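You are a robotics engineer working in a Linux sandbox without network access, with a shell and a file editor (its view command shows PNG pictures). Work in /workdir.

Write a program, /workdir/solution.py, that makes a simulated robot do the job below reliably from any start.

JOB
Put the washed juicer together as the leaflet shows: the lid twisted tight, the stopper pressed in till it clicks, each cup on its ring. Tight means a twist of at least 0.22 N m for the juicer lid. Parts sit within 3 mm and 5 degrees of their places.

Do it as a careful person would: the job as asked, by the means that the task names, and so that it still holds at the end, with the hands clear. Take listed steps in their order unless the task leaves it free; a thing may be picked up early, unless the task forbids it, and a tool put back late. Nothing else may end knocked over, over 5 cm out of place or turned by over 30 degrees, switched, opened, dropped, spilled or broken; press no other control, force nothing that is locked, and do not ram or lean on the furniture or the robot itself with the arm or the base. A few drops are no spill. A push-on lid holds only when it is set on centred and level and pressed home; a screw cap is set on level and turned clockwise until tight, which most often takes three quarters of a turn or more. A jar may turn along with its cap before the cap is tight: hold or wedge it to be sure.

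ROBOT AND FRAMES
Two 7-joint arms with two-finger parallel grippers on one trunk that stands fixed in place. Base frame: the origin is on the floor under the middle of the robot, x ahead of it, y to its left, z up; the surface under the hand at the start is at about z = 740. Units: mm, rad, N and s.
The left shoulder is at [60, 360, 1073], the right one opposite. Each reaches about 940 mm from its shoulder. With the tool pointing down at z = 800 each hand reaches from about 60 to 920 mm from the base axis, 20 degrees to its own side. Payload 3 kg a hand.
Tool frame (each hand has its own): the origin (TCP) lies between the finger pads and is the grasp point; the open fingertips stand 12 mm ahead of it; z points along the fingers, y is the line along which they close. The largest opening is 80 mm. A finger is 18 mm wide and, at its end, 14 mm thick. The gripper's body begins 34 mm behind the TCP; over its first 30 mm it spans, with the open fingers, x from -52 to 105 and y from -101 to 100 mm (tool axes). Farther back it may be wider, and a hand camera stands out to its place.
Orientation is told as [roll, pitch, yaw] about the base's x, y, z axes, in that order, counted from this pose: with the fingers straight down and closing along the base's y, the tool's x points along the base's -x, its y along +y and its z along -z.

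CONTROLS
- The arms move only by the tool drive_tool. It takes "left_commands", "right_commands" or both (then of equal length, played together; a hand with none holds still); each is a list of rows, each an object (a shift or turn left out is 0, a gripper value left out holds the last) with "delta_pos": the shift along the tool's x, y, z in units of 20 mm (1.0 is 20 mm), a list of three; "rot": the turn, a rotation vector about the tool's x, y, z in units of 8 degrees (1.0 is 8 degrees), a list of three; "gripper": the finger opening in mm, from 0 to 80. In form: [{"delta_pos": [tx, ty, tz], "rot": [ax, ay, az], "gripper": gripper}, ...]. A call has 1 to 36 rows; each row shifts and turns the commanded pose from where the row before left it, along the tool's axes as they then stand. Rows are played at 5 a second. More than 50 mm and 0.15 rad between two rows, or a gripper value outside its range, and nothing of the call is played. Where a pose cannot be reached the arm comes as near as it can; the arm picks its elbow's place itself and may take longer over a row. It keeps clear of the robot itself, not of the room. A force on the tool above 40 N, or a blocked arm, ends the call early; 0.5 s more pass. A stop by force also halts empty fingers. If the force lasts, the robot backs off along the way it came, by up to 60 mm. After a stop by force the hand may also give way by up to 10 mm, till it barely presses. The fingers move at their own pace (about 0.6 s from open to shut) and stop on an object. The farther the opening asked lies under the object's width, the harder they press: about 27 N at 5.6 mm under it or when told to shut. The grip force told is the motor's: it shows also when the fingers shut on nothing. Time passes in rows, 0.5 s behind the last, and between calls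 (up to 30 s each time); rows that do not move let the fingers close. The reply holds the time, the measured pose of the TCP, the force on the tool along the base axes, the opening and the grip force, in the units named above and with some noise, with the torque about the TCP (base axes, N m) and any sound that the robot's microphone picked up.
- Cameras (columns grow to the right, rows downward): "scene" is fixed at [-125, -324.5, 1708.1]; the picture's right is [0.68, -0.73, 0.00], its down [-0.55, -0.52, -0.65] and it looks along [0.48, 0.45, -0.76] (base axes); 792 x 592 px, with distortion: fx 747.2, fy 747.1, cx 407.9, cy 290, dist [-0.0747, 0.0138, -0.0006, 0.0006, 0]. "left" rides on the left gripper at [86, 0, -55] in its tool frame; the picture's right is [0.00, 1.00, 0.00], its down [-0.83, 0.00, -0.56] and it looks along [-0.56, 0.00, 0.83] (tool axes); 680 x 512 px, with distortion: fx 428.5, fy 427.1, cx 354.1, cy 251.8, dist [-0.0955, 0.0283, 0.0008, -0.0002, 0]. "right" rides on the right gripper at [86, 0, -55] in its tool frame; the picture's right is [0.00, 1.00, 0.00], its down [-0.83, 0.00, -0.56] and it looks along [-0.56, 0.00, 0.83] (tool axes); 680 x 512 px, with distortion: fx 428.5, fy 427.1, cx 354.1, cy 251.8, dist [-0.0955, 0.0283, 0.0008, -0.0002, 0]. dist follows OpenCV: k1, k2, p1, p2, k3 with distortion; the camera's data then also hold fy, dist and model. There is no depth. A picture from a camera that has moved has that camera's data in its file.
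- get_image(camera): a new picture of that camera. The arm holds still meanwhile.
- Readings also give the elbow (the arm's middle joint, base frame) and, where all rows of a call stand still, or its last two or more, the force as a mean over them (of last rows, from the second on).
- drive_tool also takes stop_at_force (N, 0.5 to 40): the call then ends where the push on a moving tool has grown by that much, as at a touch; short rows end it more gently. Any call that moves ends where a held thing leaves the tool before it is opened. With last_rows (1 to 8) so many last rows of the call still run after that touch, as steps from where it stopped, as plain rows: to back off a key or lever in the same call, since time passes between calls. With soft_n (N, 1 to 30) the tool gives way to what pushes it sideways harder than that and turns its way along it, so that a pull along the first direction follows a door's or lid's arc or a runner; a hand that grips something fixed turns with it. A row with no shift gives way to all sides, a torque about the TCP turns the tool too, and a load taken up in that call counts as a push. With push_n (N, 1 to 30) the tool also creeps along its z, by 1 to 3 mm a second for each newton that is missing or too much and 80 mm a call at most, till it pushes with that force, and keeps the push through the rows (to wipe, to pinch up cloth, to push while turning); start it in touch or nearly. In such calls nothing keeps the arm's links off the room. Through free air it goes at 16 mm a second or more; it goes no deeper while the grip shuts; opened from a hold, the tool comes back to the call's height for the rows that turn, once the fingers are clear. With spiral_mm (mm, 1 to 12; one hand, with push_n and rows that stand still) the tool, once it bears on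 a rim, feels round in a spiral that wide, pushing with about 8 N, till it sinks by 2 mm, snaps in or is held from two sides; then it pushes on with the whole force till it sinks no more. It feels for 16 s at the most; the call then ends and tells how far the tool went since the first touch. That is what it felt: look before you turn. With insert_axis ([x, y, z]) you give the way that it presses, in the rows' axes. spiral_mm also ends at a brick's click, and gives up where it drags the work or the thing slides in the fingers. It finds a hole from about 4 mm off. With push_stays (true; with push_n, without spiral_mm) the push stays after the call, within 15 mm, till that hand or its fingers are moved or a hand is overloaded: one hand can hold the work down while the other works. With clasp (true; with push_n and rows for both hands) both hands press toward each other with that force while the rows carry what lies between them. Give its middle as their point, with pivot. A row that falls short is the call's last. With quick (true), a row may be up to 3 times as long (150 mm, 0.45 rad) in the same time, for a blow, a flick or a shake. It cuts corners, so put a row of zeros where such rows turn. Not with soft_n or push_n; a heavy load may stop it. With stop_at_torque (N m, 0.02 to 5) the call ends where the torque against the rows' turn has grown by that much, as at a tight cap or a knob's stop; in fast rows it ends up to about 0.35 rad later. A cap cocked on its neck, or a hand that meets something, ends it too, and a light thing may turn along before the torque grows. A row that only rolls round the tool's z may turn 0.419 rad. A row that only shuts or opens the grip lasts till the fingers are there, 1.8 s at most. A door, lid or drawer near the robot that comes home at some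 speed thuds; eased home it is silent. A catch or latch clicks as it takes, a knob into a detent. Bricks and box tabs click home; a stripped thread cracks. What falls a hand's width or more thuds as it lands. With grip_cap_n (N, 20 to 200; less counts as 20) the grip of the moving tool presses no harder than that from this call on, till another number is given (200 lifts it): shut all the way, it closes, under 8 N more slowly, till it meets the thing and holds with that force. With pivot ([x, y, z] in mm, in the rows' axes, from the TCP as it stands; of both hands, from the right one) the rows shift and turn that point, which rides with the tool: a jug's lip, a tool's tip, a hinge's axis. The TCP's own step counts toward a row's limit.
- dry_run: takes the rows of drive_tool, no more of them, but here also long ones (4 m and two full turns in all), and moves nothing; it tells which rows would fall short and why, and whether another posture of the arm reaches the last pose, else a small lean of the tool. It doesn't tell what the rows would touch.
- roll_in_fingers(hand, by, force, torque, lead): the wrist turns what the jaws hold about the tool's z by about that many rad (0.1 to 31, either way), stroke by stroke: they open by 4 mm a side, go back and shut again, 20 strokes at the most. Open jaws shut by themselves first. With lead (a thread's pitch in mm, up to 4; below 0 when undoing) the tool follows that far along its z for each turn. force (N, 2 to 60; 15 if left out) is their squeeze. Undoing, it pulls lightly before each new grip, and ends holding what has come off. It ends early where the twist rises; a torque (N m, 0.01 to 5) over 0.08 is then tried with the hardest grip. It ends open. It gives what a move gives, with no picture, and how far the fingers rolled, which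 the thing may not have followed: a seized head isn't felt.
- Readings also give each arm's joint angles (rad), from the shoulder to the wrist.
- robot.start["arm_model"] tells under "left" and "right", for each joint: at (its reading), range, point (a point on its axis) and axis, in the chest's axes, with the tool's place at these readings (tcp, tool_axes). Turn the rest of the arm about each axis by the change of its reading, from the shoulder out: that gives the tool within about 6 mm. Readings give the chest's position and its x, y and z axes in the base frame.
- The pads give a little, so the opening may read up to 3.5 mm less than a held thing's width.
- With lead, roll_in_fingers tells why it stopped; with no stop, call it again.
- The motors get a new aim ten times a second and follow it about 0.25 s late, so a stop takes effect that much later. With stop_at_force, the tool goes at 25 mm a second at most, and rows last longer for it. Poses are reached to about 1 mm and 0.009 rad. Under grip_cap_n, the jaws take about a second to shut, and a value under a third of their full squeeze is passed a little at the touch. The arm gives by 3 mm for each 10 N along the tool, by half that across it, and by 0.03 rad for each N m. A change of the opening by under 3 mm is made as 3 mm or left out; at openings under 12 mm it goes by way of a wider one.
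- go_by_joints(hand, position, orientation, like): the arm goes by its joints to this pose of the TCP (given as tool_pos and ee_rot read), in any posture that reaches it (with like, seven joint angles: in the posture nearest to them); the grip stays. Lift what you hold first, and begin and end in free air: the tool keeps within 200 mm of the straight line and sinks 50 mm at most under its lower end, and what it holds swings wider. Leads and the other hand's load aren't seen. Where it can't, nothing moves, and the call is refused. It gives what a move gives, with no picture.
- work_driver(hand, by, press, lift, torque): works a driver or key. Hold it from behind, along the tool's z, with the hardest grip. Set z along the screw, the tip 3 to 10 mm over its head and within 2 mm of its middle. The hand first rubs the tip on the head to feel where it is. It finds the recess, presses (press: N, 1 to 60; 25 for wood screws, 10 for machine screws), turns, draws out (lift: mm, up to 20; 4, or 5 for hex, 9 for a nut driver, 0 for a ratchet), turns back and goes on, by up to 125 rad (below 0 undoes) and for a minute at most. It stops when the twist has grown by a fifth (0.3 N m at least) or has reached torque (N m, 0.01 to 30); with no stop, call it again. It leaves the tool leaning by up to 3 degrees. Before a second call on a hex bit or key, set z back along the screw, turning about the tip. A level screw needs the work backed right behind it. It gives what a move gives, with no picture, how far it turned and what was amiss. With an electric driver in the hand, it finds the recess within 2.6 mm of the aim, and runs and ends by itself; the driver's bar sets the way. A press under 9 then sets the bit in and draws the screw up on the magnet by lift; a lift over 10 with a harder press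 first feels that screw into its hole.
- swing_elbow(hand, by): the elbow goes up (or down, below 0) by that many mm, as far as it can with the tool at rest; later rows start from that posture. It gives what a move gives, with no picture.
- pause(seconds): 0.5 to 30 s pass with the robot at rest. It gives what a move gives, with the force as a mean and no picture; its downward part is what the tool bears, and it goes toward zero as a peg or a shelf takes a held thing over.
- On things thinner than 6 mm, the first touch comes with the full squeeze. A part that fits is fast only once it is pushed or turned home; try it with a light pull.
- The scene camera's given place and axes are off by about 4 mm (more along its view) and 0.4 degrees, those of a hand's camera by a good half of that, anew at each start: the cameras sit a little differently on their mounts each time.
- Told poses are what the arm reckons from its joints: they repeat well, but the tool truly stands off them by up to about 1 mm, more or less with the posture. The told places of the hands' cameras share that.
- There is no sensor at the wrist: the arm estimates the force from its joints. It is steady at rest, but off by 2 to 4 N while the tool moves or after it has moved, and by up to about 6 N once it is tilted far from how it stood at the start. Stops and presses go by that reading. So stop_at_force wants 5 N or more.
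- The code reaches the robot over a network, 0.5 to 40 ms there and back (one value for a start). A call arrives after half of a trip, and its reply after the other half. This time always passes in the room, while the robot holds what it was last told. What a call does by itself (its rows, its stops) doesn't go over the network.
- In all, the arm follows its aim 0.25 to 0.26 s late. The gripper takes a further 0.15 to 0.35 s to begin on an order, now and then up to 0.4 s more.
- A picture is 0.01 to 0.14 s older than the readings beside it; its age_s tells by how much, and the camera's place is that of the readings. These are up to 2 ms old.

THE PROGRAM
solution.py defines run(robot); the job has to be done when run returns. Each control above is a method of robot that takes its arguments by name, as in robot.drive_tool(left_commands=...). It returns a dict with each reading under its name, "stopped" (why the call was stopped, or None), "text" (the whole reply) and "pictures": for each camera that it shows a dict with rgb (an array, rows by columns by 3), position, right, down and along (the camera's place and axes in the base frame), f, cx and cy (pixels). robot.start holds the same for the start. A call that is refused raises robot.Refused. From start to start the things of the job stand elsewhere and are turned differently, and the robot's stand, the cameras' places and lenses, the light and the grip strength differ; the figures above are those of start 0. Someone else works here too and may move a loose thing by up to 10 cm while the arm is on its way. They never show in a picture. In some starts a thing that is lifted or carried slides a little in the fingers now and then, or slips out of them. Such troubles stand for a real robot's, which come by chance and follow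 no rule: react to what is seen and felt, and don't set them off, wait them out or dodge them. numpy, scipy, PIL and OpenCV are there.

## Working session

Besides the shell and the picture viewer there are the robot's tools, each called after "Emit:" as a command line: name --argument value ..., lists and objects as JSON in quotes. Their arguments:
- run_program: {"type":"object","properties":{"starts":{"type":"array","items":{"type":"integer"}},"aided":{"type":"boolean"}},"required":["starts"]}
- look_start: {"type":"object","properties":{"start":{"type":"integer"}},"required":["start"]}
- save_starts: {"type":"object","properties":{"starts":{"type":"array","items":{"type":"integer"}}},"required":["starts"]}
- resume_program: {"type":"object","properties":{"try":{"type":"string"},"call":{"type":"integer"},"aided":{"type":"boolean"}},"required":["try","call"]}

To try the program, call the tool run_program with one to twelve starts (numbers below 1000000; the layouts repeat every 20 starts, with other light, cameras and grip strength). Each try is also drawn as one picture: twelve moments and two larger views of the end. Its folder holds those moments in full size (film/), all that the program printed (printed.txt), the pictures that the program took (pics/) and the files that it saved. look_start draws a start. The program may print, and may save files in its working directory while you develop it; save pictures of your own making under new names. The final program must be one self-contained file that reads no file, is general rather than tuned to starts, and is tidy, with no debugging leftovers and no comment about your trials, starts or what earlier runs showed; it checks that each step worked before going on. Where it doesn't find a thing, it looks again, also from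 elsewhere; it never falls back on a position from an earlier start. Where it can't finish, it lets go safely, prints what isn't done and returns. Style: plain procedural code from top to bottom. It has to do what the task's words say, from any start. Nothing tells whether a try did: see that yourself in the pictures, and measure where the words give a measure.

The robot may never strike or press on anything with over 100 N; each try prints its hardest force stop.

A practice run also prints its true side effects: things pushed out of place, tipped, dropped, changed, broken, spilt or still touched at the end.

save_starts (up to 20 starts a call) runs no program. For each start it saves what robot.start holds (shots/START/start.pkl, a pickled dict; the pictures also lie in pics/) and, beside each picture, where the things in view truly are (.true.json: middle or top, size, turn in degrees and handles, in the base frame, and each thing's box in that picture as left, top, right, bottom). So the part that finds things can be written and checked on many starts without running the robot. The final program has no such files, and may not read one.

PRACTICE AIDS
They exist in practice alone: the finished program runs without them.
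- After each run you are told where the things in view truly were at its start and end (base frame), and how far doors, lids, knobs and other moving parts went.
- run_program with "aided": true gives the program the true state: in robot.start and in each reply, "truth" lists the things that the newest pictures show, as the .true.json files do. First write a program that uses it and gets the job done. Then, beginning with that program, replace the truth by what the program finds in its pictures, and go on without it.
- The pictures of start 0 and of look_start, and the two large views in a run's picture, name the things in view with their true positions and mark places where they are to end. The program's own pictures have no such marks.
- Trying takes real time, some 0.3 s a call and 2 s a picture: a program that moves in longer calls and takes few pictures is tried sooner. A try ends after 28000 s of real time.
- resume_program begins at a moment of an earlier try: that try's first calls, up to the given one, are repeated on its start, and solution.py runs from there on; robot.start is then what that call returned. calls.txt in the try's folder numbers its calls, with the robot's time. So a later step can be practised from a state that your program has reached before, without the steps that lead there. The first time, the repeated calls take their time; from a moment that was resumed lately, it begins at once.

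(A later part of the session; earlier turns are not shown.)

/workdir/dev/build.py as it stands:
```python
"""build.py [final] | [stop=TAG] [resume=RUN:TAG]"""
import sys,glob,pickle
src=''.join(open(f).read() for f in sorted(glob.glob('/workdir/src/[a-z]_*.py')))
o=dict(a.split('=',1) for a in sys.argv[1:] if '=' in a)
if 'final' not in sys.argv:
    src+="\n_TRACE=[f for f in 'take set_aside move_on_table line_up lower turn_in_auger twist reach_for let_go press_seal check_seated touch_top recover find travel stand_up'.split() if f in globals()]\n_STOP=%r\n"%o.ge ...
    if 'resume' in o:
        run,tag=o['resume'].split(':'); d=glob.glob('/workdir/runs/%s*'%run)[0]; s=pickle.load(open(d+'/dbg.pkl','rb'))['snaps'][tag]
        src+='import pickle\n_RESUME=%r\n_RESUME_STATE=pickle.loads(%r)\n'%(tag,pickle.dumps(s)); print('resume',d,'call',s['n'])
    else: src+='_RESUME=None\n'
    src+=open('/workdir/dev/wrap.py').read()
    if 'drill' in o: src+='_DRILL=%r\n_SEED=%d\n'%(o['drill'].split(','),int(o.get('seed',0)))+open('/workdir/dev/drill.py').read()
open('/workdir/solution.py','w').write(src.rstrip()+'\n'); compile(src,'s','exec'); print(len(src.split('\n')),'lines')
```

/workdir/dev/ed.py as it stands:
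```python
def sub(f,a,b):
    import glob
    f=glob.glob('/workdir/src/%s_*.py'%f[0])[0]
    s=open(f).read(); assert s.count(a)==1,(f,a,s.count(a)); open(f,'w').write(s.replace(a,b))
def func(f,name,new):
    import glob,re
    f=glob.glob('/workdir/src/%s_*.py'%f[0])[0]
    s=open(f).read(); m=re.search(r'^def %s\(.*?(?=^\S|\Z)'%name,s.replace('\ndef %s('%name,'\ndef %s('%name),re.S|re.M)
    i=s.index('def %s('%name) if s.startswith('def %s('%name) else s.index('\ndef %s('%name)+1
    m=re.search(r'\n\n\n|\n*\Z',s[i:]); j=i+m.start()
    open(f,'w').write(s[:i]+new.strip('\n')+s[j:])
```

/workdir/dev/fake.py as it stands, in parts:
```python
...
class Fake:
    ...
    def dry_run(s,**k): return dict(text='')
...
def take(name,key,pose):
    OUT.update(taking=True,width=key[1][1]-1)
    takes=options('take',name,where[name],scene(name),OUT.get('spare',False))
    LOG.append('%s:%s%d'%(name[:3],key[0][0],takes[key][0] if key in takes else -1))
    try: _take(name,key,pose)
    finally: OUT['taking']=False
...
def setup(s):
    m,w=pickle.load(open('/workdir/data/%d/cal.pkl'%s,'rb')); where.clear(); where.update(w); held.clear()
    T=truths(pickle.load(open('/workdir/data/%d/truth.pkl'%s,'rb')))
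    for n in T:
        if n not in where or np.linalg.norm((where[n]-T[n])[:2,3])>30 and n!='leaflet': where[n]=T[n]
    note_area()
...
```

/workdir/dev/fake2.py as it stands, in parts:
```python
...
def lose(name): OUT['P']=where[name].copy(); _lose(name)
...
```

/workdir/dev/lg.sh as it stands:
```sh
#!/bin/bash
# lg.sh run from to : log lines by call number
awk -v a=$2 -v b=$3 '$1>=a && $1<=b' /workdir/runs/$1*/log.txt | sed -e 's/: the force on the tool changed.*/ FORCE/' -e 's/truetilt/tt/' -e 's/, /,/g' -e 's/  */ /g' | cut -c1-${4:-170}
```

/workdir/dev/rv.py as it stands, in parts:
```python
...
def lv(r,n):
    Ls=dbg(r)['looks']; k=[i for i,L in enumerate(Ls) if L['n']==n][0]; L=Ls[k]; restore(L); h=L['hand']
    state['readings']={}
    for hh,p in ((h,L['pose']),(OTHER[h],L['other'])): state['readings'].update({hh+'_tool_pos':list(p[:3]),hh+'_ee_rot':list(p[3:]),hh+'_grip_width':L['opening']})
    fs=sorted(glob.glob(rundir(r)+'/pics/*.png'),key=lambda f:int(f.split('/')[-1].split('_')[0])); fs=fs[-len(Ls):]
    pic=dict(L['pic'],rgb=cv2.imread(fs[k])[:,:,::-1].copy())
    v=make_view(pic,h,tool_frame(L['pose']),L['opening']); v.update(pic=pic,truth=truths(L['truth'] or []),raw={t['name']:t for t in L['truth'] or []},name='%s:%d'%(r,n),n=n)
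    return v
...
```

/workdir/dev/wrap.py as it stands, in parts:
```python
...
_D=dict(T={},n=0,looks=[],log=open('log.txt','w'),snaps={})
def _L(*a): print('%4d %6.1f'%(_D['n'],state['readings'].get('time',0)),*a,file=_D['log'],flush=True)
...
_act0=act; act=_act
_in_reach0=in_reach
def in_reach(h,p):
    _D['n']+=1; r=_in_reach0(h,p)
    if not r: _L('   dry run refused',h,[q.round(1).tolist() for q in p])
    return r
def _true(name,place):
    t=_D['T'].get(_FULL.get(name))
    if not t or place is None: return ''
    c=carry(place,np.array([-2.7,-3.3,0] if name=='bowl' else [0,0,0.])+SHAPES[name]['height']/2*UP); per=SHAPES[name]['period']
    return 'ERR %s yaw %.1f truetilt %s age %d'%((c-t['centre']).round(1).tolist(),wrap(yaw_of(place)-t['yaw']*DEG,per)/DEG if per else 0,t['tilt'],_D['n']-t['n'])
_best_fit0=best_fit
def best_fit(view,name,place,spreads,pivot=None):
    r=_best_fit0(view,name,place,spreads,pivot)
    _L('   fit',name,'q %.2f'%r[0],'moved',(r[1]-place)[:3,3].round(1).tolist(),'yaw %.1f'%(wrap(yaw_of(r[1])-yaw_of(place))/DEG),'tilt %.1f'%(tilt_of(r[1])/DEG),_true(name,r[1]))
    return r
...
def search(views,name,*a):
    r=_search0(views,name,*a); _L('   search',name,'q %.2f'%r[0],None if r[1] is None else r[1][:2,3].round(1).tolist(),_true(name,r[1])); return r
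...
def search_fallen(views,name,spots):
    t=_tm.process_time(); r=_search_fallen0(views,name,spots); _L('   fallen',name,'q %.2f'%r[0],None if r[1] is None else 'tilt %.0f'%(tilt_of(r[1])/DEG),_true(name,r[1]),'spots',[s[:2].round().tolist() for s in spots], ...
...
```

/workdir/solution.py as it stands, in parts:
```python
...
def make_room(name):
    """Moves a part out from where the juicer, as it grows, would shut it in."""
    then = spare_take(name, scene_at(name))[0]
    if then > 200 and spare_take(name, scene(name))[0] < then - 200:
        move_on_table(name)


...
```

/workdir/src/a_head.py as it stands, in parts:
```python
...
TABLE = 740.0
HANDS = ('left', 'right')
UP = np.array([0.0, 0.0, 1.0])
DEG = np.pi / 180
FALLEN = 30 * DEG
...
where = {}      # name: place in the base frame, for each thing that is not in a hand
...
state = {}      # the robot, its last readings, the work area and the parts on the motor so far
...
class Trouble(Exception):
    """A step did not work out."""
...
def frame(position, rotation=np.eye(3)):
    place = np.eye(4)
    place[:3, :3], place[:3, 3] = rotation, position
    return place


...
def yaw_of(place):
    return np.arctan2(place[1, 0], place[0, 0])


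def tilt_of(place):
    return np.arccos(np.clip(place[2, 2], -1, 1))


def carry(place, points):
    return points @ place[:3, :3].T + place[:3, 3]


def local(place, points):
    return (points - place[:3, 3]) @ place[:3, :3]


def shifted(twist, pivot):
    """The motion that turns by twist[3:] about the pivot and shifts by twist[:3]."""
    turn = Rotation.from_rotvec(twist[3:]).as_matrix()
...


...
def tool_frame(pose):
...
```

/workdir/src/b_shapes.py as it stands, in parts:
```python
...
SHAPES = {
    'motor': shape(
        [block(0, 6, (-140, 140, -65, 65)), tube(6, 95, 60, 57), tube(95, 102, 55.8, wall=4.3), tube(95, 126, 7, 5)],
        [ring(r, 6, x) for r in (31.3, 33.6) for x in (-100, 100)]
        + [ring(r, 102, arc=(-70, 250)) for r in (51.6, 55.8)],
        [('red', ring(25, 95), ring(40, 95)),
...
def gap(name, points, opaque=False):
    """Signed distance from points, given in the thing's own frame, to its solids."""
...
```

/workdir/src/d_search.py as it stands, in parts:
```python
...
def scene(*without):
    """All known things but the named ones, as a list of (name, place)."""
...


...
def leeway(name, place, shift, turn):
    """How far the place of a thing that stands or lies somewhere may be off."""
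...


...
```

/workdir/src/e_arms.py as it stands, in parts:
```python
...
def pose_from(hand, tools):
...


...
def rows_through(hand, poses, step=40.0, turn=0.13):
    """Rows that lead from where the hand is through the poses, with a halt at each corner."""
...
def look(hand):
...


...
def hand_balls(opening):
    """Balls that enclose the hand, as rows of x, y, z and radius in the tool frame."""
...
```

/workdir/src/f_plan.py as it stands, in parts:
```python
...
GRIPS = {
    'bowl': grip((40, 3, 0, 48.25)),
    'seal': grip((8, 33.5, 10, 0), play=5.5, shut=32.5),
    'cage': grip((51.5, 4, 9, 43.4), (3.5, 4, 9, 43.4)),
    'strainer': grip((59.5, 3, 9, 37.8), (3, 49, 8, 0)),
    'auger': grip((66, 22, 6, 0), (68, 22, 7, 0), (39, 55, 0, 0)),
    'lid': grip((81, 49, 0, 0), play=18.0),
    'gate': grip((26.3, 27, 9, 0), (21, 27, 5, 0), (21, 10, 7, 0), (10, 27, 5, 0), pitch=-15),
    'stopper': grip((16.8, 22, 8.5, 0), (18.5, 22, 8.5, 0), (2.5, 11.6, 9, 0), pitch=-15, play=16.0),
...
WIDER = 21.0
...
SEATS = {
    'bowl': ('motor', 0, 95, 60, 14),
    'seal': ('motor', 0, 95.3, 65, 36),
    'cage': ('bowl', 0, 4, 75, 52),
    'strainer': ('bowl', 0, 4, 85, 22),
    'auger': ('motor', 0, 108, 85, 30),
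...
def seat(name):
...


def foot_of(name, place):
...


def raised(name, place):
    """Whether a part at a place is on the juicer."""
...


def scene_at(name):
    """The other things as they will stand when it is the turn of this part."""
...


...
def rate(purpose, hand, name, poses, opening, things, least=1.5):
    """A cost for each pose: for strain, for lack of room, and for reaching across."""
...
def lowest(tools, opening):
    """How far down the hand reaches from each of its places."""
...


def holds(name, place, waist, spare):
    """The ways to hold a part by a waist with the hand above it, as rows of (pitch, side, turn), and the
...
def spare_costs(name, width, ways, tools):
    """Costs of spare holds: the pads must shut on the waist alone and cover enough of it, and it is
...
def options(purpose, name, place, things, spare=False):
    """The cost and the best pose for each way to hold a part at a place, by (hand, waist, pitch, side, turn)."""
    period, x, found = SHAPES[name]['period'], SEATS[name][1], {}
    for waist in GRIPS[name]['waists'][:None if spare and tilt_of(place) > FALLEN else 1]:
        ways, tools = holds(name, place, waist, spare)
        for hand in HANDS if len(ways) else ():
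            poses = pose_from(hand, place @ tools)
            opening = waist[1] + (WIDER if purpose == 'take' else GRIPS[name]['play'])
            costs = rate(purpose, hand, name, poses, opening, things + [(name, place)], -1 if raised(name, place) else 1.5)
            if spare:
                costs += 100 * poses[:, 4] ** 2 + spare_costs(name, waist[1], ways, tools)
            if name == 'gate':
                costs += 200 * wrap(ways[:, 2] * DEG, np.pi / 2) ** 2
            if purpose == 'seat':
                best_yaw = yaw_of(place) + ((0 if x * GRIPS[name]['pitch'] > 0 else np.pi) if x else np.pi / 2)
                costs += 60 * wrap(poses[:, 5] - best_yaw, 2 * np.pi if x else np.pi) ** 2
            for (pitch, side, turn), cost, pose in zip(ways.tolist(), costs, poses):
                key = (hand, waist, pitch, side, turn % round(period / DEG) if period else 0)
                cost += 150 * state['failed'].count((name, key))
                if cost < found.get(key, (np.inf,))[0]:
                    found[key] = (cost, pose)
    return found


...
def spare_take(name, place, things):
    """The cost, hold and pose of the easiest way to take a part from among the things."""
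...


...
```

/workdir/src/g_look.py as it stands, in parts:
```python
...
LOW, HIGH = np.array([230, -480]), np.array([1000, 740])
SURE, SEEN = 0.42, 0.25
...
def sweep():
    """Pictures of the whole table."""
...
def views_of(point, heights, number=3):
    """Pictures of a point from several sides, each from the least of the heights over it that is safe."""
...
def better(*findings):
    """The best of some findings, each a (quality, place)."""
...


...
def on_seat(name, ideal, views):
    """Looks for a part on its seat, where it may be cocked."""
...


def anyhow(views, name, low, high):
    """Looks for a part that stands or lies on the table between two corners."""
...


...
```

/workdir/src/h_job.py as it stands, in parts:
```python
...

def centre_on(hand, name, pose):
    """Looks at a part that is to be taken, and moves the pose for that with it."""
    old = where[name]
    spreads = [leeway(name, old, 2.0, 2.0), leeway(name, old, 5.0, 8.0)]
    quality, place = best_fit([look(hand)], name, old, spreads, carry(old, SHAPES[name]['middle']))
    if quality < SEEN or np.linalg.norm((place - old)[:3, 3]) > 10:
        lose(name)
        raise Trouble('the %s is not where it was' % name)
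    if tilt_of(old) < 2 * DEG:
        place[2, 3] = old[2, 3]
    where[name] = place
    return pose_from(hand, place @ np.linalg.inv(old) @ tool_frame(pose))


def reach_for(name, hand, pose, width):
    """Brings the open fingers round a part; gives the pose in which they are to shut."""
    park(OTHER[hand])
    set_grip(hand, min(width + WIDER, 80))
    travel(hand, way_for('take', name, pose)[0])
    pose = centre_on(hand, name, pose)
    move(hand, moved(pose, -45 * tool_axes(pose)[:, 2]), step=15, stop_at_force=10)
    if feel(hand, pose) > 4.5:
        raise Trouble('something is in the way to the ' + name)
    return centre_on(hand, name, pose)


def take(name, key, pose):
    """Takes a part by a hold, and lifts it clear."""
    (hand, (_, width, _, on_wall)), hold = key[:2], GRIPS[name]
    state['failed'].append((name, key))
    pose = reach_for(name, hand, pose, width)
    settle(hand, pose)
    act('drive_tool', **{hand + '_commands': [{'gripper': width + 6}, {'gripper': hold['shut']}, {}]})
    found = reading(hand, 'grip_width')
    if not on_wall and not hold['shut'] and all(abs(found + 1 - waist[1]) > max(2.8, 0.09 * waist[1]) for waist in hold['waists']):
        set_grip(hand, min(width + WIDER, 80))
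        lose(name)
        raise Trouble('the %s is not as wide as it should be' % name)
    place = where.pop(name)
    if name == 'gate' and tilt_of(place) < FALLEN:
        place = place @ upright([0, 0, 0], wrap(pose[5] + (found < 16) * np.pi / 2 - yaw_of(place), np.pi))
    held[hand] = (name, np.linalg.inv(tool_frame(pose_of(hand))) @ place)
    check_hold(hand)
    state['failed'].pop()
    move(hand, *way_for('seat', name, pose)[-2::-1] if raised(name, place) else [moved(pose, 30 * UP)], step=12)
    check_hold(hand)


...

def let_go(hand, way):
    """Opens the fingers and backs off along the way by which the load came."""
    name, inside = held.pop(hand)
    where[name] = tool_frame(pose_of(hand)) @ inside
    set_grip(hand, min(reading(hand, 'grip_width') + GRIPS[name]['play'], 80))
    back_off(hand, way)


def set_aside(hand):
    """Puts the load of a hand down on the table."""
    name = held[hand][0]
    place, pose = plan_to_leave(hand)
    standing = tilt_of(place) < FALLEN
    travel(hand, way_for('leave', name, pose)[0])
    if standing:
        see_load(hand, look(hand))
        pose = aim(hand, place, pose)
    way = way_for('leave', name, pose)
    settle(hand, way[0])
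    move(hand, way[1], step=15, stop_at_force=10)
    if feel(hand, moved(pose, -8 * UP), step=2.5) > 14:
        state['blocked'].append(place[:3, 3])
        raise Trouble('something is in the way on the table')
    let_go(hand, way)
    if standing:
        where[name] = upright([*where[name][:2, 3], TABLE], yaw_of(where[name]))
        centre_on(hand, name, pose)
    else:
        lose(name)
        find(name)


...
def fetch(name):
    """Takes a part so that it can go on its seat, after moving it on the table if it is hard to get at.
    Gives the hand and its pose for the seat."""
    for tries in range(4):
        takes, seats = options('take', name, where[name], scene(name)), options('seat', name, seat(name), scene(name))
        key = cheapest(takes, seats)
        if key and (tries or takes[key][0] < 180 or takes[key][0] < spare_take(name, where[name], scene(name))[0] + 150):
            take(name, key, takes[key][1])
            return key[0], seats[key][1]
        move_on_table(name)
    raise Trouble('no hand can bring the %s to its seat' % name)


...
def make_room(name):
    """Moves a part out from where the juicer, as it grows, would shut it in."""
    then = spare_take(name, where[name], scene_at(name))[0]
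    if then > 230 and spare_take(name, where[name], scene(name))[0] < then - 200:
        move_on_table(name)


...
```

View /workdir/pics/a.png

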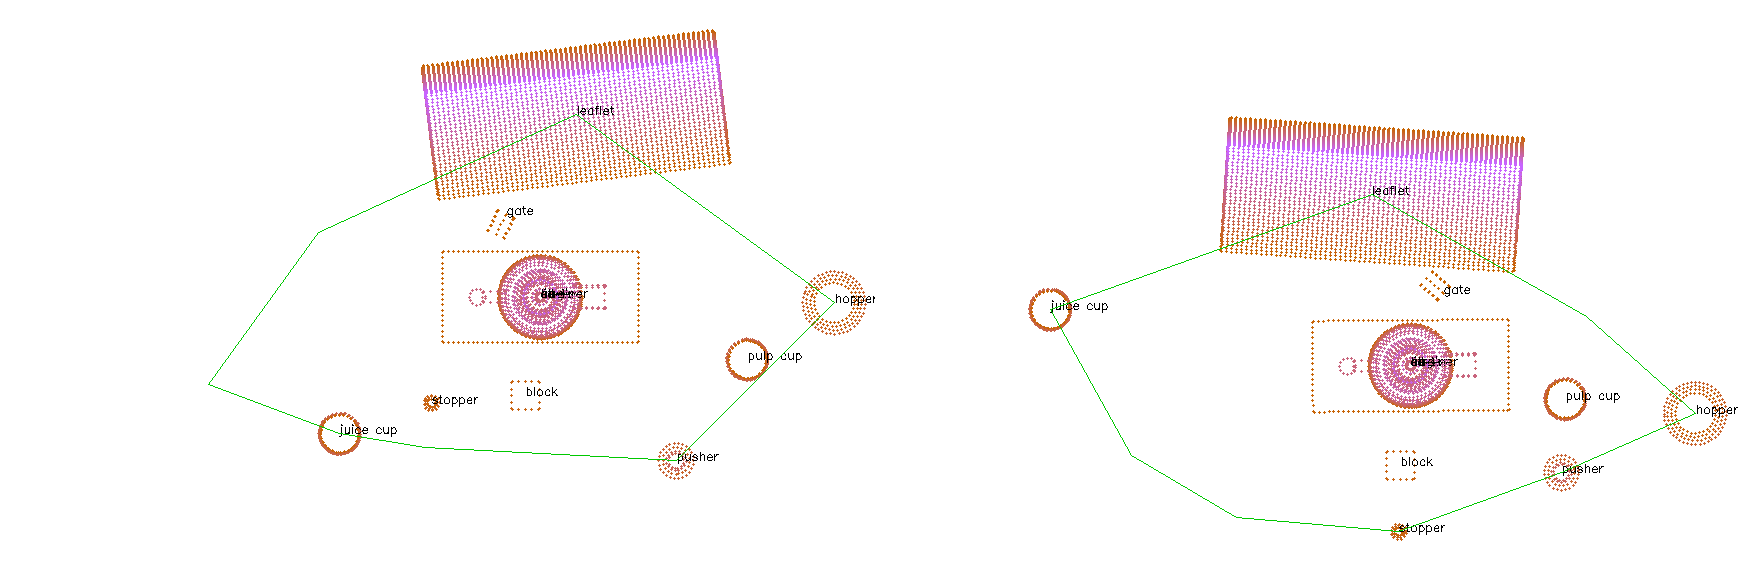

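```bash
cd /workdir/dev && export OMP_NUM_THREADS=1 OPENBLAS_NUM_THREADS=1; cat > _e.py <<'EOF'
from ed import *
sub('f',"[:None if spare and tilt_of(place) > FALLEN else 1]","[:None if spare and (name == 'gate' or tilt_of(place) > FALLEN) else 1]")
sub('f',"(21, 27, 5, 0), (21, 10, 7, 0), (10, 27, 5, 0)","(21, 27, 5, 0), (26.3, 10, 9, 0), (10, 27, 5, 0)")
# looks
func('h','centre_on','''
def centre_on(hand, name, pose, close=False):
    """Looks at a part that is to be taken, and moves the pose for that with it. From close by, the
    fingers may hide too much of it."""
    old = where[name]
    spreads = [leeway(name, old, 2.0, 2.0), leeway(name, old, 5.0, 8.0)]
    quality, place = best_fit([look(hand)], name, old, spreads, carry(old, SHAPES[name]['middle']))
    if close and quality < 0.33 and tilt_of(old) > FALLEN:
        return pose
    if quality < SEEN or np.linalg.norm(carry(place - old, SHAPES[name]['middle'])) > 10:
        lose(name)
        raise Trouble('the %s is not where it was' % name)
    if tilt_of(old) < 2 * DEG:
        place[2, 3] = old[2, 3]
    where[name] = place
    return pose_from(hand, place @ np.linalg.inv(old) @ tool_frame(pose))
''')
sub('h',"""        raise Trouble('something is in the way to the ' + name)
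    return centre_on(hand, name, pose)""","""        raise Trouble('something is in the way to the ' + name)
    return centre_on(hand, name, pose, close=True)""")
sub('h','''def set_aside(hand):
    """Puts the load of a hand down on the table."""''','''def set_aside(hand, fallen=False):
    """Puts the load of a hand down on the table. One that had fallen over is looked at from all sides."""''')
sub('h','''    let_go(hand, way)
    if standing:
''','''    let_go(hand, way)
    if standing and not fallen:
''')
sub('h','''        take(name, key, pose)
        return set_aside(key[0])''','''        fallen = tilt_of(where[name]) > FALLEN
        take(name, key, pose)
        return set_aside(key[0], fallen)''')
func('g','find','''
def right_way_up(views, place):
    """The gate differs from itself upside down only by the taper at its foot, which shows as a double edge."""
    turned = place @ shifted(np.array([0, 0, 0, 0, np.pi, 0]), SHAPES['gate']['middle'])
    findings = [best_fit(views, 'gate', way, [leeway('gate', way, 1.5, 2)], carry(way, SHAPES['gate']['middle'])) for way in (place, turned)]
    return max(findings, key=lambda finding: finding[0] - 0.02 * finding[1][2, 2])


def find(name):
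    """Looks for a lost part: on its seat if it was lost there, on the table close by, then all over."""
    near, goal, views, best = state['lost'][name], seat(name), [], (0.0, None)
    if near[2] > TABLE + 4 and np.linalg.norm((near - goal[:3, 3])[:2]) < 80:
        seen = views_of(goal[:3, 3], (130, 180, 230))
        best = better(best, on_seat(name, goal, seen), on_seat(name, frame(12 * UP) @ goal, seen))
    if best[0] < SURE:
        views = views_of(np.append(near[:2], TABLE), (200, 270, 345))
        best = better(best, anyhow(views, name, near[:2] - 170, near[:2] + 170))
    if best[0] < (SURE if best[0] == 0 or tilt_of(best[1]) < FALLEN else 0.33):
        best = better(best, anyhow(views + sweep(), name, LOW, HIGH))
    if best[0] > 0 and not raised(name, best[1]) and (tilt_of(best[1]) > FALLEN or best[0] < SURE or name == 'gate'):
        where[name] = best[1]
        spot = np.append(carry(best[1], SHAPES[name]['middle'])[:2], TABLE)
        views = views_of(spot, SHAPES[name]['reach'] + np.array([60, 90, 120, 170, 230]))
        del where[name]
        best = better(search(views, name, spot[:2] - 25, spot[:2] + 25), search_fallen(views, name, [spot]))
        best = right_way_up(views, best[1]) if name == 'gate' and best[0] > SEEN else best
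    if best[0] < SEEN:
        raise Trouble('the %s is not to be seen' % name)
    where[name] = best[1]
    del state['lost'][name]
''')
EOF
python _e.py; python - <<'EOF'
s=open('wrap.py').read()
a=s[s.index("_in_reach0=in_reach"):s.index("def _true")]
s=s.replace(a,'''def in_reach(hand,poses):
    _D['n']+=1; rows=[row for row in rows_through(hand, poses, 150, 0.5) if row]; t=state['robot'].dry_run(**{hand+'_commands':rows[:36]})['text']
    if 'fall short' in t: _L('   dry run refused',hand,poses[-1].round(1).tolist(),t[:200].replace('\\n',' '))
    return 'fall short' not in t
''').replace("travel stand_up","travel shove right_way_up")
open('wrap.py','w').write(s)
EOF
python fake.py 25 30 20; cd ..; python dev/build.py "resume=020_start57:make_room bowl" seed=1 "drill=gate/120/20,stopper/100/20,auger/100/30,hopper/100/35,pulp cup/100/30"
```

```text
25 bow:l5 sea:r79 cag:l9 str:l18 aug:l24 lid:r6 RELAY( [Trouble: no hand can get at the gate] RELAY( [Trouble: no hand can get at the gate] RELAY( [Trouble: no hand can get at the gate] RELAY( [Trouble: no hand can get at the gate] RELAY( [Trouble: no hand can get at the gate] RELAY( [Trouble: no hand can get at the gate] RELAY( [Trouble: no hand can get at the gate] RELAY( [Trouble: no hand can get at the gate] [Not done: gate, stopper, hopper, pusher, pulp cup, juice cup] l0/270 r0/270 rows 717 30s
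30 RELAY( gat:r348 ->[436, 204]) bow:l9 sea:r78 cag:l77 str:l79 aug:l39 lid:r12 gat:r92 sto:l34 hop:l52 pus:r20 pul:r38 jui:l38 [The juicer is put together.] l0/270 r0/270 rows 1535 12s
20 bow:l6 sea:l53 cag:l83 str:l26 aug:l74 lid:l22 RELAY( gat:l32 ->[527, -75]) gat:r23 sto:l104 hop:r6 pus:l18 pul:r35 jui:l39 [The juicer is put together.] l0/280 r0/270 rows 1390 12s
resume /workdir/runs/020_start57 call 52
1818 lines
```

```bash
cd /workdir/dev && export OMP_NUM_THREADS=1 OPENBLAS_NUM_THREADS=1; cat > t21.py <<'EOF'
from fake import *
r=Fake(); state.update(robot=r, readings=r.start, area=(470,-470,900), built=['motor'], failed=[], blocked=[], lost={}, snapped=False); setup(int(sys.argv[1])); name='gate'; place=where[name]
print(local(where['motor'],place[:3,3]).round(),local(where['leaflet'],place[:3,3]).round(),yaw_of(place)/DEG)
for things in (scene(name),scene_at(name)):
  out=[]
  for waist in GRIPS[name]['waists']:
    ways,tools=holds(name,place,waist,True); sc=spare_costs(name,waist[1],ways,tools)
    for hand in HANDS:
        poses=pose_from(hand,place@tools); c=rate('take',hand,name,poses,waist[1]+WIDER,things+[(name,place)])
        out+=[(a,b,hand,waist,w.tolist(),(p[4:]/DEG).round().tolist()) for a,b,w,p in zip(c,sc,ways,poses)]
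  for o in sorted(out,key=lambda o:o[0])[:6]: print(o)
  print()
EOF
python t21.py 25
```

```text
[-12.  99.   0.] [ -82. -152.    0.] 26.182009156975255
(np.float64(316.9091818337336), np.float64(inf), 'right', (26.3, 27, 9, 0), [-10, 0, 120], [-10.0, 146.0])
(np.float64(337.0544913300553), np.float64(inf), 'right', (26.3, 10, 9, 0), [-10, 0, 120], [-10.0, 146.0])
(np.float64(480.6451325048431), np.float64(inf), 'right', (21, 27, 5, 0), [-10, 0, 120], [-10.0, 146.0])
(np.float64(inf), np.float64(35.85509686048174), 'left', (26.3, 27, 9, 0), [-40, 0, 0], [-40.0, 26.0])
(np.float64(inf), np.float64(44.35712115197968), 'left', (26.3, 27, 9, 0), [-40, 0, 15], [-40.0, 41.0])
(np.float64(inf), np.float64(79.44484045022533), 'left', (26.3, 27, 9, 0), [-40, 0, 30], [-40.0, 56.0])

(np.float64(inf), np.float64(35.85509686048174), 'left', (26.3, 27, 9, 0), [-40, 0, 0], [-40.0, 26.0])
(np.float64(inf), np.float64(44.35712115197968), 'left', (26.3, 27, 9, 0), [-40, 0, 15], [-40.0, 41.0])
(np.float64(inf), np.float64(79.44484045022533), 'left', (26.3, 27, 9, 0), [-40, 0, 30], [-40.0, 56.0])
(np.float64(inf), np.float64(inf), 'left', (26.3, 27, 9, 0), [-40, 0, 45], [-40.0, 71.0])
(np.float64(inf), np.float64(inf), 'left', (26.3, 27, 9, 0), [-40, 0, 60], [-40.0, 86.0])
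(np.float64(inf), np.float64(inf), 'left', (26.3, 27, 9, 0), [-40, 0, 75], [-40.0, 101.0])
```

```bash
cd /workdir/dev && export OMP_NUM_THREADS=1 OPENBLAS_NUM_THREADS=1; cat > _e.py <<'EOF'
from ed import *
sub('f',"[:None if spare and (name == 'gate' or tilt_of(place) > FALLEN) else 1]","[:None if spare and fallen else 1]")
sub('f',"    period, x, found = SHAPES[name]['period'], SEATS[name][1], {}","    period, x, fallen, found = SHAPES[name]['period'], SEATS[name][1], tilt_of(place) > FALLEN, {}")
sub('f',"(26.3, 10, 9, 0)","(21, 10, 7, 0)")
func('f','spare_costs','''
def spare_costs(ways, tools, width):
    """Costs of spare holds: it is best if the part can be set down standing without the hand meeting the table."""
    room, pitch = lowest(tools, width), abs(ways[:, 0])
    standing = 0.3 * np.maximum(16 - room, 0) ** 2 + 8 * np.maximum(pitch - 55, 0)
    return np.where((room > 1.5) & (pitch <= 80), standing, 700 + 6 * pitch)


def pad_costs(name, tools, width):
    """Costs of holds on a fallen part: the pads must shut on the waist alone, and cover enough of it."""
    parts = hand_balls(width + 2)
    pads = np.array([(x, max(width / 2 - 1.5, 0), z) for x in range(-8, 9, 2) for z in range(-9, 12, 2)])
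    covered = (gap(name, np.array([carry(tool, pads) for tool in tools])) < 0).sum(1)
    free = (gap(name, np.array([carry(tool, parts[:, :3]) for tool in tools])) - parts[:, 3]).min(1) > -1.5
    return np.where(free & (covered > 5), 600 / (covered + 1), np.inf)
''')
sub('f',"costs += 100 * poses[:, 4] ** 2 + spare_costs(name, waist[1], ways, tools)","costs += 100 * poses[:, 4] ** 2 + spare_costs(ways, tools, waist[1])\n            if spare and fallen:\n                costs += pad_costs(name, tools, waist[1])")
sub('h',"spare_take(name, where[name], scene(name))[0] + 150","spare_take(name, where[name], scene(name))[0] + 180")
sub('h',"if then > 230 and","if then > 200 and")
EOF
python _e.py; python fake.py 25 30 32 ; cd ..; python dev/build.py "resume=020_start57:make_room bowl" seed=1 "drill=gate/120/20,stopper/100/20,auger/100/30,hopper/100/35,pulp cup/100/30"
```

```text
25 RELAY( gat:r374 ->[442, -142]) bow:l5 sea:r79 cag:l9 str:l18 aug:l24 lid:r6 gat:r33 sto:l32 hop:r7 pus:r38 pul:r36 jui:l35 [The juicer is put together.] l0/270 r0/270 rows 1520 13s
30 RELAY( gat:r321 ->[436, 204]) bow:l9 sea:r78 cag:l77 str:l79 aug:l39 lid:r12 gat:r92 sto:l34 hop:l52 pus:r20 pul:r38 jui:l38 [The juicer is put together.] l0/270 r0/270 rows 1535 15s
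32 RELAY( bow:l1659 ->[792, 399]) bow:l8 sea:l53 cag:l10 str:l22 RELAY( aug:r22 ->[517, -26]) aug:l23 RELAY( lid:r9 ->[592, 149]) lid:l6 gat:r36 RELAY( sto:r15 ->[517, -26]) sto:l26 RELAY( hop:r6 ->[542, -51]) hop:l7 pus:l55 pul:r50 jui:l47 [The juicer is put together.] l0/270 r- rows 1829 33s
resume /workdir/runs/020_start57 call 52
1824 lines
```

Emit:
resume_program --try "020_start57" --call 52 --aided true

```text
start 57: the program ran to its end; ended at 1112 s after 575 calls; force stops 0; side effects: none; picture: runs/026_start57/film.png
truly, at the start (base frame, mm): juicer motor middle [626.0, -43.0, 803.0], turned 100.0 degrees; juicer bowl middle [691.0, 247.0, 765.0], turned -84.0 degrees; shaft seal middle [508.0, 333.0, 746.0], turned -140.0 degrees; sweeper cage middle [559.0, 217.0, 767.0], turned 86.0 degrees; juice strainer middle [450.0, 119.0, 772.0], turned -86.0 degrees; juicer auger middle [437.0, -207.0, 777.0], turned 110.0 degrees; feed hopper middle [861.0, -362.0, 762.0], turned 70.0 degrees; food pusher middle [412.0, -5.0, 784.0], turned -86.0 degrees; pulp gate middle [418.0, -103.0, 756.0], turned -102.0 degrees; juice cup middle [573.0, 447.0, 778.0], turned -120.0 degrees; pulp cup middle [454.0, -382.0, 778.0], turned 178.0 degrees; juicer lid middle [591.0, -349.0, 787.0], turned -6.0 degrees; spout stopper middle [437.0, 218.0, 752.0], turned -64.0 degrees; stopper block middle [485.0, 0.0, 749.0], turned -90.0 degrees; juicer leaflet middle [907.0, -4.0, 873.0], turned -83.0 degrees
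truly, at the end (base frame, mm): juicer motor middle [626.0, -43.0, 803.0], turned 100.0 degrees; juicer bowl middle [691.0, 247.0, 765.0], turned -84.0 degrees; shaft seal middle [508.0, 333.0, 746.0], turned -140.0 degrees; sweeper cage middle [559.0, 217.0, 767.0], turned 86.0 degrees; juice strainer middle [450.0, 119.0, 772.0], turned -86.0 degrees; juicer auger middle [463.0, -356.0, 777.0], turned 149.0 degrees; feed hopper middle [860.0, -363.0, 762.0], turned 70.0 degrees; food pusher middle [412.0, -5.0, 784.0], turned -86.0 degrees; pulp gate middle [437.0, -132.0, 756.0], turned 0.0 degrees; juice cup middle [573.0, 447.0, 778.0], turned -120.0 degrees; pulp cup middle [486.0, -82.0, 778.0], turned 118.0 degrees; juicer lid middle [591.0, -349.0, 787.0], turned -6.0 degrees; spout stopper middle [612.0, 344.0, 750.0], turned 178.0 degrees; juicer leaflet middle [907.0, -4.0, 873.0], turned -83.0 degrees
  T: still lies
  T: still lies
gate/120/20 landed [448.0, -110.0, 745.0] tilt 90 -> tries 3 end [437.0, -132.0, 756.0] tilt 0 calls 53 428
  T: the left hand was stopped on its way
  T: the left hand was stopped on its way
  T: the left hand was stopped on its way
stopper/100/20 landed [686.0, 97.0, 751.0] tilt 90 -> tries 0 end [614.0, 342.0, 821.0] tilt 65 calls 429 489
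auger/100/30 landed [443.0, -320.0, 768.0] tilt 121 -> tries 1 end [463.0, -356.0, 777.0] tilt 0 calls 521 612
  T: the hopper is not in the right hand
Traceback (most recent call last):
  File "solution.py", line 1773, in run
    try: _run0(robot)
         ~~~~~^^^^^^^
  File "solution.py", line 1818, in _run0
    _try(_drop,name,float(h),float(pitch),R)
    ~~~~^^^^^^^^^^^^^^^^^^^^^^^^^^^^^^^^^^^^
  File "solution.py", line 1804, in _try
    step(*a); _save(); return attempt+1
    ~~~~^^^^
  File "solution.py", line 1783, in _drop
    _,key,pose=spare_take(name,where[name],scene(name))
                               ~~~~~^^^^^^
KeyError: 'hopper'

calls 627 looks 109 cpu 362
```

```bash
cd /workdir; grep -vE '\. [lr] |travel|reach_for|search|move_on|recover' runs/026_start57/log.txt | awk '$1<260' | sed -e 's/truetilt/tt/' -e 's/, /,/g' -e 's/  */ /g' -e 's/spots.*//' -e 's/moved.*tilt/tilt/' -e 's/yaw \S* tt/tt/' -e 's/age 0//'| cut -c1-110
```

```text
 53 54.1 ===== _drop gate 120.0 20.0
 53 54.1 take gate ('right',(26.3,27,9,0),10,0,0)
 58 59.7 fit gate q 0.85 tilt 0.0 ERR [-0.6,0.3,-0.2] tt 0 
 61 64.3 fit gate q 0.88 tilt 0.0 ERR [-0.7,0.3,0.0] tt 0 
 68 73.5 ===== _stand gate
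 69 76.4 find gate
 79 85.7 fallen gate q 0.60 tilt 91 ERR [-0.3,0.6,1.3] tt 90  
 89 106.1 fallen gate q 0.78 tilt 90 ERR [0.1,0.5,0.4] tt 90  
 89 106.1 fit gate q 0.78 tilt 90.4 ERR [0.1,0.5,0.4] tt 90 
 89 106.1 fit gate q 0.53 tilt 88.5 ERR [0.0,-1.3,0.5] tt 90 
 89 106.1 take gate ('left',(10,27,5,0),-80,0,0)
 98 124.3 fit gate q 0.89 tilt 89.5 ERR [0.8,0.3,0.5] tt 90 
 101 128.6 fit gate q 0.76 tilt 90.1 ERR [0.5,0.5,0.2] tt 90 
 105 133.2 set_aside left
 113 156.6 let_go left
 115 160.1 find gate
 127 176.2 fallen gate q 0.58 tilt 89 ERR [-0.0,-0.3,1.1] tt 90  
 138 199.1 fallen gate q 0.79 tilt 90 ERR [0.1,-0.1,0.7] tt 90  
 138 199.1 fit gate q 0.79 tilt 90.2 ERR [0.1,-0.1,0.7] tt 90 
 138 199.1 fit gate q 0.57 tilt 89.6 ERR [1.5,-1.5,0.6] tt 90 
 138 199.1 take gate ('right',(10,27,5,0),-75,0,0)
 142 207.9 fit gate q 0.76 tilt 89.9 ERR [0.6,-0.3,0.3] tt 90 
 145 212.5 fit gate q 0.87 tilt 90.3 ERR [0.6,-0.2,0.1] tt 90 
 148 216.1 set_aside right
 154 236.1 let_go right
 156 239.7 find gate
 166 249.4 fallen gate q 0.72 tilt 89 ERR [-0.0,0.2,-0.8] tt 90  
 176 268.8 fallen gate q 0.82 tilt 90 ERR [-0.6,0.5,0.5] tt 90  
 176 268.8 fit gate q 0.82 tilt 89.7 ERR [-0.6,0.5,0.5] tt 90 
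 176 268.8 fit gate q 0.57 tilt 90.3 ERR [-0.0,-1.5,0.3] tt 90 
 176 268.8 take gate ('right',(10,27,5,0),-70,0,0)
 180 279.1 fit gate q 0.81 tilt 84.6 ERR [-0.4,-0.3,-0.4] tt 90 
 183 283.8 fit gate q 0.74 tilt 89.6 ERR [-0.4,-0.2,-0.2] tt 90 
 187 288.5 set_aside right
 193 314.9 let_go right
 195 318.4 find gate
 205 327.2 fallen gate q 0.62 tilt 88 ERR [0.1,0.5,0.4] tt 90  
 215 345.9 fallen gate q 0.80 tilt 90 ERR [0.0,0.6,0.5] tt 90  
 215 345.9 fit gate q 0.80 tilt 90.3 ERR [0.0,0.6,0.5] tt 90 
 215 345.9 fit gate q 0.58 tilt 89.4 ERR [1.4,-0.8,0.5] tt 90 
 215 345.9 take gate ('right',(10,27,5,0),-75,0,0)
 219 354.7 fit gate q 0.82 tilt 89.8 ERR [0.4,0.5,0.2] tt 90 
 222 359.0 fit gate q 0.89 tilt 90.1 ERR [0.4,0.4,-0.0] tt 90 
 225 362.9 set_aside right
 233 386.6 let_go right
 235 389.9 find gate
 245 399.2 fallen gate q 0.71 tilt 86 ERR [0.2,-0.4,-0.4] tt 90  
 255 420.8 fallen gate q 0.78 tilt 90 ERR [0.1,0.0,0.7] tt 90  
 255 420.8 fit gate q 0.78 tilt 89.7 ERR [0.1,0.0,0.7] tt 90 
 255 420.8 fit gate q 0.66 tilt 93.9 ERR [0.2,-0.1,0.7] tt 90 
 257 429.6 take gate ('right',(10,27,5,0),-70,0,0)
```

```bash
cd /workdir && grep -E 'take |!!!|=====' runs/026_start57/log.txt | awk '$1>260' | sed -e 's/, /,/g' -e 's/  */ /g' | cut -c1-100 | grep -vE 'travel|move_on|reach_for'; dev/lg.sh 026 466 489 200 | grep -v travel | cut -c1-200; cd dev;  cat > t22.py <<'EOF'
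from rv import *
r,n,name=sys.argv[1],int(sys.argv[2]),sys.argv[3]
lv(r,n); place=where[name]; print(carry(place,SHAPES[name]['middle']).round(1),'axis',place[:3,2].round(2),'foot',foot_of(name,place))
out=[]
for waist in GRIPS[name]['waists']:
    ways,tools=holds(name,place,waist,True)
    if not len(ways): continue
    sc=spare_costs(ways,tools,waist[1]); pc=pad_costs(name,tools,waist[1])
    for hand in HANDS:
        poses=pose_from(hand,place@tools); c=rate('take',hand,name,poses,waist[1]+WIDER,scene())
        out+=[(a+b+d+100*p[4]**2,np.round([a,b,d]).tolist(),hand,waist,w.tolist(),(p[3:]/DEG).round().tolist(),p[2].round(1)) for a,b,d,w,p in zip(c,sc,pc,ways,poses)]
for o in sorted(out,key=lambda o:o[0])[:2]: print(*o[1:])
for o in sorted([o for o in out if o[1][1]<700 and o[1][2]<1e9],key=lambda o:o[0])[:4]: print(' S',*o[1:])
for o in sorted([o for o in out if o[1][1]<700],key=lambda o:o[1][0]+o[1][1])[:3]: print(' P',*o[1:])
EOF
python t22.py 026 142 gate; python t22.py 026 180 gate
```

```text
 299 509.6 take gate ('right',(10,27,5,0),-75,0,0)
 340 582.5 take gate ('right',(10,27,5,0),-65,0,0)
 381 659.6 take gate ('right',(26.3,27,9,0),65,0,0)
 429 738.6 ===== _drop stopper 100.0 20.0
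 429 738.6 take stopper ('left',(16.8,22,8.5,0),10,0,0)
 446 763.3 ===== _stand stopper
 467 793.1 take stopper ('left',(16.8,22,8.5,0),-85,0,0)
 481 839.1 !!! set_aside the left hand was stopped on its way
 485 860.7 !!! set_aside the left hand was stopped on its way
 489 881.5 !!! set_aside the left hand was stopped on its way
 521 947.9 ===== _drop auger 100.0 30.0
 521 947.9 take auger ('right',(66,22,6,0),10,0,0)
 538 975.5 ===== _stand auger
 559 1003.4 take pulp cup ('right',(63,59,0,0),10,0,0)
 581 1032.5 take auger ('right',(39,55,0,0),75,0,0)
 613 1091.1 ===== _drop hopper 100.0 35.0
 613 1091.1 take hopper ('right',(41.5,3,9,42.9),-20,1,0)
 626 1108.6 !!! take the hopper is not in the right hand
 466 793.1 . l 12 [679.1,90.0,814.1] [-0.1,22.2,44.8] F [-1.9,-0.3,1.7] Tz 0.02 w 79.8 0.2 el 11 
 467 793.1 search stopper q 0.23 [686.3,96.2] ERR [0.3,-0.8,-0.3] yaw 0.0 tt 90 age 0
 467 793.1 fallen stopper q 0.69 tilt 89 ERR [0.2,-0.1,0.1] yaw 0.0 tt 90 age 0 spots [[686.0,97.0]] cpu 3
 467 793.1 move_on_table stopper
 467 793.1 take stopper ('left',(16.8,22,8.5,0),-85,0,0)
 467 793.1 reach_for stopper left
 468 798.2 . l 1 [679.1,90.0,814.0] [0.0,22.1,44.8] F [-1.9,0.3,2.7] Tz 0.02 w 42.8 0.1 el 12 
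 470 802.7 . l 18 [711.5,102.2,893.7] [-15.0,4.2,-53.2] F [-1.1,1.1,1.1] Tz -0.1 w 42.8 0.0 el 34 
 471 803.7 . l 2 [710.0,101.3,834.1] [-15.0,4.2,-53.1] F [-0.9,1.0,0.9] Tz -0.05 w 42.8 0.0 el 36 
 472 803.7 fit stopper q 0.67 moved [0.3,0.5,-0.0] yaw -177.9 tilt 90.0 ERR [0.6,0.4,-0.1] yaw 0.0 tt 90 age 0
 473 805.7 . l 3 [704.0,99.2,804.5] [-15.1,4.7,-52.6] F [-0.7,-0.3,0.9] Tz -0.01 w 42.8 0.1 el 37 
 474 808.0 . l 9 [692.6,94.4,761.9] [-15.2,5.1,-52.6] F [-1.6,-1.1,0.8] Tz 0.0 w 42.8 0.1 el 39 
 475 808.0 fit stopper q 0.66 moved [0.1,-0.4,-0.0] yaw -1.0 tilt 90.1 ERR [0.6,-0.0,-0.1] yaw 0.0 tt 90 age 0
 476 809.1 . l 1 [692.5,94.4,761.7] [-15.2,5.1,-52.6] F [-3.0,0.3,3.5] Tz 0.04 w 42.6 0.0 el 39 
 477 810.8 . l 3 [692.1,94.6,761.1] [-15.0,4.7,-53.1] F [-0.5,0.7,0.7] Tz 0.01 w 19.7 29.4 el 39 
 478 812.0 . l 3 [692.3,94.1,791.7] [-15.2,5.2,-52.6] F [-1.5,1.3,0.7] Tz -0.07 w 19.7 29.0 el 38 
 478 812.0 set_aside left
 480 837.9 . l 13 [612.1,341.2,901.1] [0.2,-19.3,-105.2] F [-2.3,0.0,0.5] Tz -0.02 w 19.7 28.7 el 47 
 481 839.1 . l 3 [612.6,342.9,837.9] [-0.2,-19.5,-105.1] F [-0.7,0.7,0.0] Tz -0.09 w 19.7 28.7 el 62 the left forearm leant on something,up to 23 N | stops so far: 1 | stopped in row 3 (left hand): th
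 481 839.1 !!! set_aside the left hand was stopped on its way
 481 839.1 !!! move_on_table the left hand was stopped on its way
 482 842.0 . l 5 [612.6,342.9,897.2] [-0.2,-19.6,-105.1] F [-0.5,1.0,0.5] Tz 0.02 w 19.7 29.1 el 48 the left forearm leant on something,up to 11 N | stops so far: 1
 482 842.0 set_aside left
 484 859.4 . l 1 [612.6,342.8,897.1] [0.0,-19.1,-105.1] F [-0.9,0.3,0.4] Tz 0.03 w 19.7 28.9 el 48 stops so far: 1
 485 860.7 . l 3 [611.8,341.6,833.5] [0.0,-19.1,-105.2] F [-1.5,0.4,1.2] Tz 0.05 w 19.7 28.4 el 63 the left forearm leant on something,up to 28 N | stops so far: 2 | stopped in row 3 (left hand): the 
 485 860.7 !!! set_aside the left hand was stopped on its way
 486 863.6 . l 5 [611.9,341.7,893.3] [0.0,-19.1,-105.1] F [-0.7,0.9,-0.4] Tz -0.11 w 19.7 29.0 el 49 stops so far: 2
 486 863.6 set_aside left
 488 880.2 . l 1 [612.2,343.7,893.2] [-0.1,-19.5,-105.1] F [-2.6,0.6,0.2] Tz -0.01 w 19.7 28.8 el 49 stops so far: 2
 489 881.5 . l 3 [613.6,341.0,832.6] [-0.6,-19.3,-105.3] F [-0.6,0.1,-0.7] Tz -0.04 w 19.7 28.6 el 63 the left forearm leant on something,up to 25 N | stops so far: 3 | stopped in row 3 (left hand): t
 489 881.5 !!! set_aside the left hand was stopped on its way
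[ 437.1 -107.1  745.7] axis [ 0.71 -0.7  -0.  ] foot 740.592769531688
[77.0, 1150.0, 20.0] right (10, 27, 5, 0) [-75, 0, 0] [0.0, 15.0, -45.0] 756.0
[97.0, 1150.0, 20.0] right (10, 27, 5, 0) [75, 0, 180] [0.0, -15.0, 135.0] 756.0
 S [inf, 0.0, 75.0] left (26.3, 27, 9, 0) [55, 0, 180] [-0.0, -35.0, -225.0] 757.2
 S [inf, 52.0, 46.0] left (26.3, 27, 9, 0) [60, 0, 180] [0.0, -30.0, -225.0] 756.6
 S [inf, 136.0, 40.0] left (26.3, 27, 9, 0) [65, 0, 180] [0.0, -25.0, -225.0] 756.5
 S [inf, 0.0, 75.0] right (26.3, 27, 9, 0) [55, 0, 180] [-0.0, -35.0, 135.0] 757.2
 P [85.0, 0.0, inf] right (21, 10, 7, 0) [35, 0, 180] [-0.0, -55.0, 135.0] 794.5
 P [102.0, 0.0, inf] right (10, 27, 5, 0) [30, 0, 165] [28.0, -57.0, 111.0] 803.3
 P [105.0, 0.0, inf] right (21, 27, 5, 0) [30, 0, 165] [28.0, -57.0, 111.0] 803.3
[ 436.4 -106.5  745.5] axis [ 0.26 -0.96  0.  ] foot 740.4525085889095
[201.0, 1120.0, 21.0] right (10, 27, 5, 0) [-70, 0, 0] [0.0, 20.0, -75.0] 756.1
[214.0, 1120.0, 21.0] left (10, 27, 5, 0) [-70, 0, 0] [0.0, 20.0, -75.0] 756.1
 S [inf, 0.0, 60.0] left (26.3, 27, 9, 0) [55, 0, 180] [0.0, -35.0, -255.0] 756.6
 S [inf, 52.0, 46.0] left (26.3, 27, 9, 0) [60, 0, 180] [0.0, -30.0, -255.0] 756.5
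 S [inf, 137.0, 38.0] left (26.3, 27, 9, 0) [65, 0, 180] [0.0, -25.0, -255.0] 756.3
 S [inf, 0.0, 60.0] right (26.3, 27, 9, 0) [55, 0, 180] [0.0, -35.0, 105.0] 756.6
 P [inf, 44.0, inf] left (26.3, 27, 9, 0) [-45, 0, 0] [0.0, 45.0, -75.0] 756.4
 P [inf, 4.0, inf] left (26.3, 27, 9, 0) [-45, 0, 15] [21.0, 43.0, -60.0] 764.1
 P [inf, 4.0, inf] left (26.3, 27, 9, 0) [-45, 0, 345] [-21.0, 43.0, -89.0] 764.1
```

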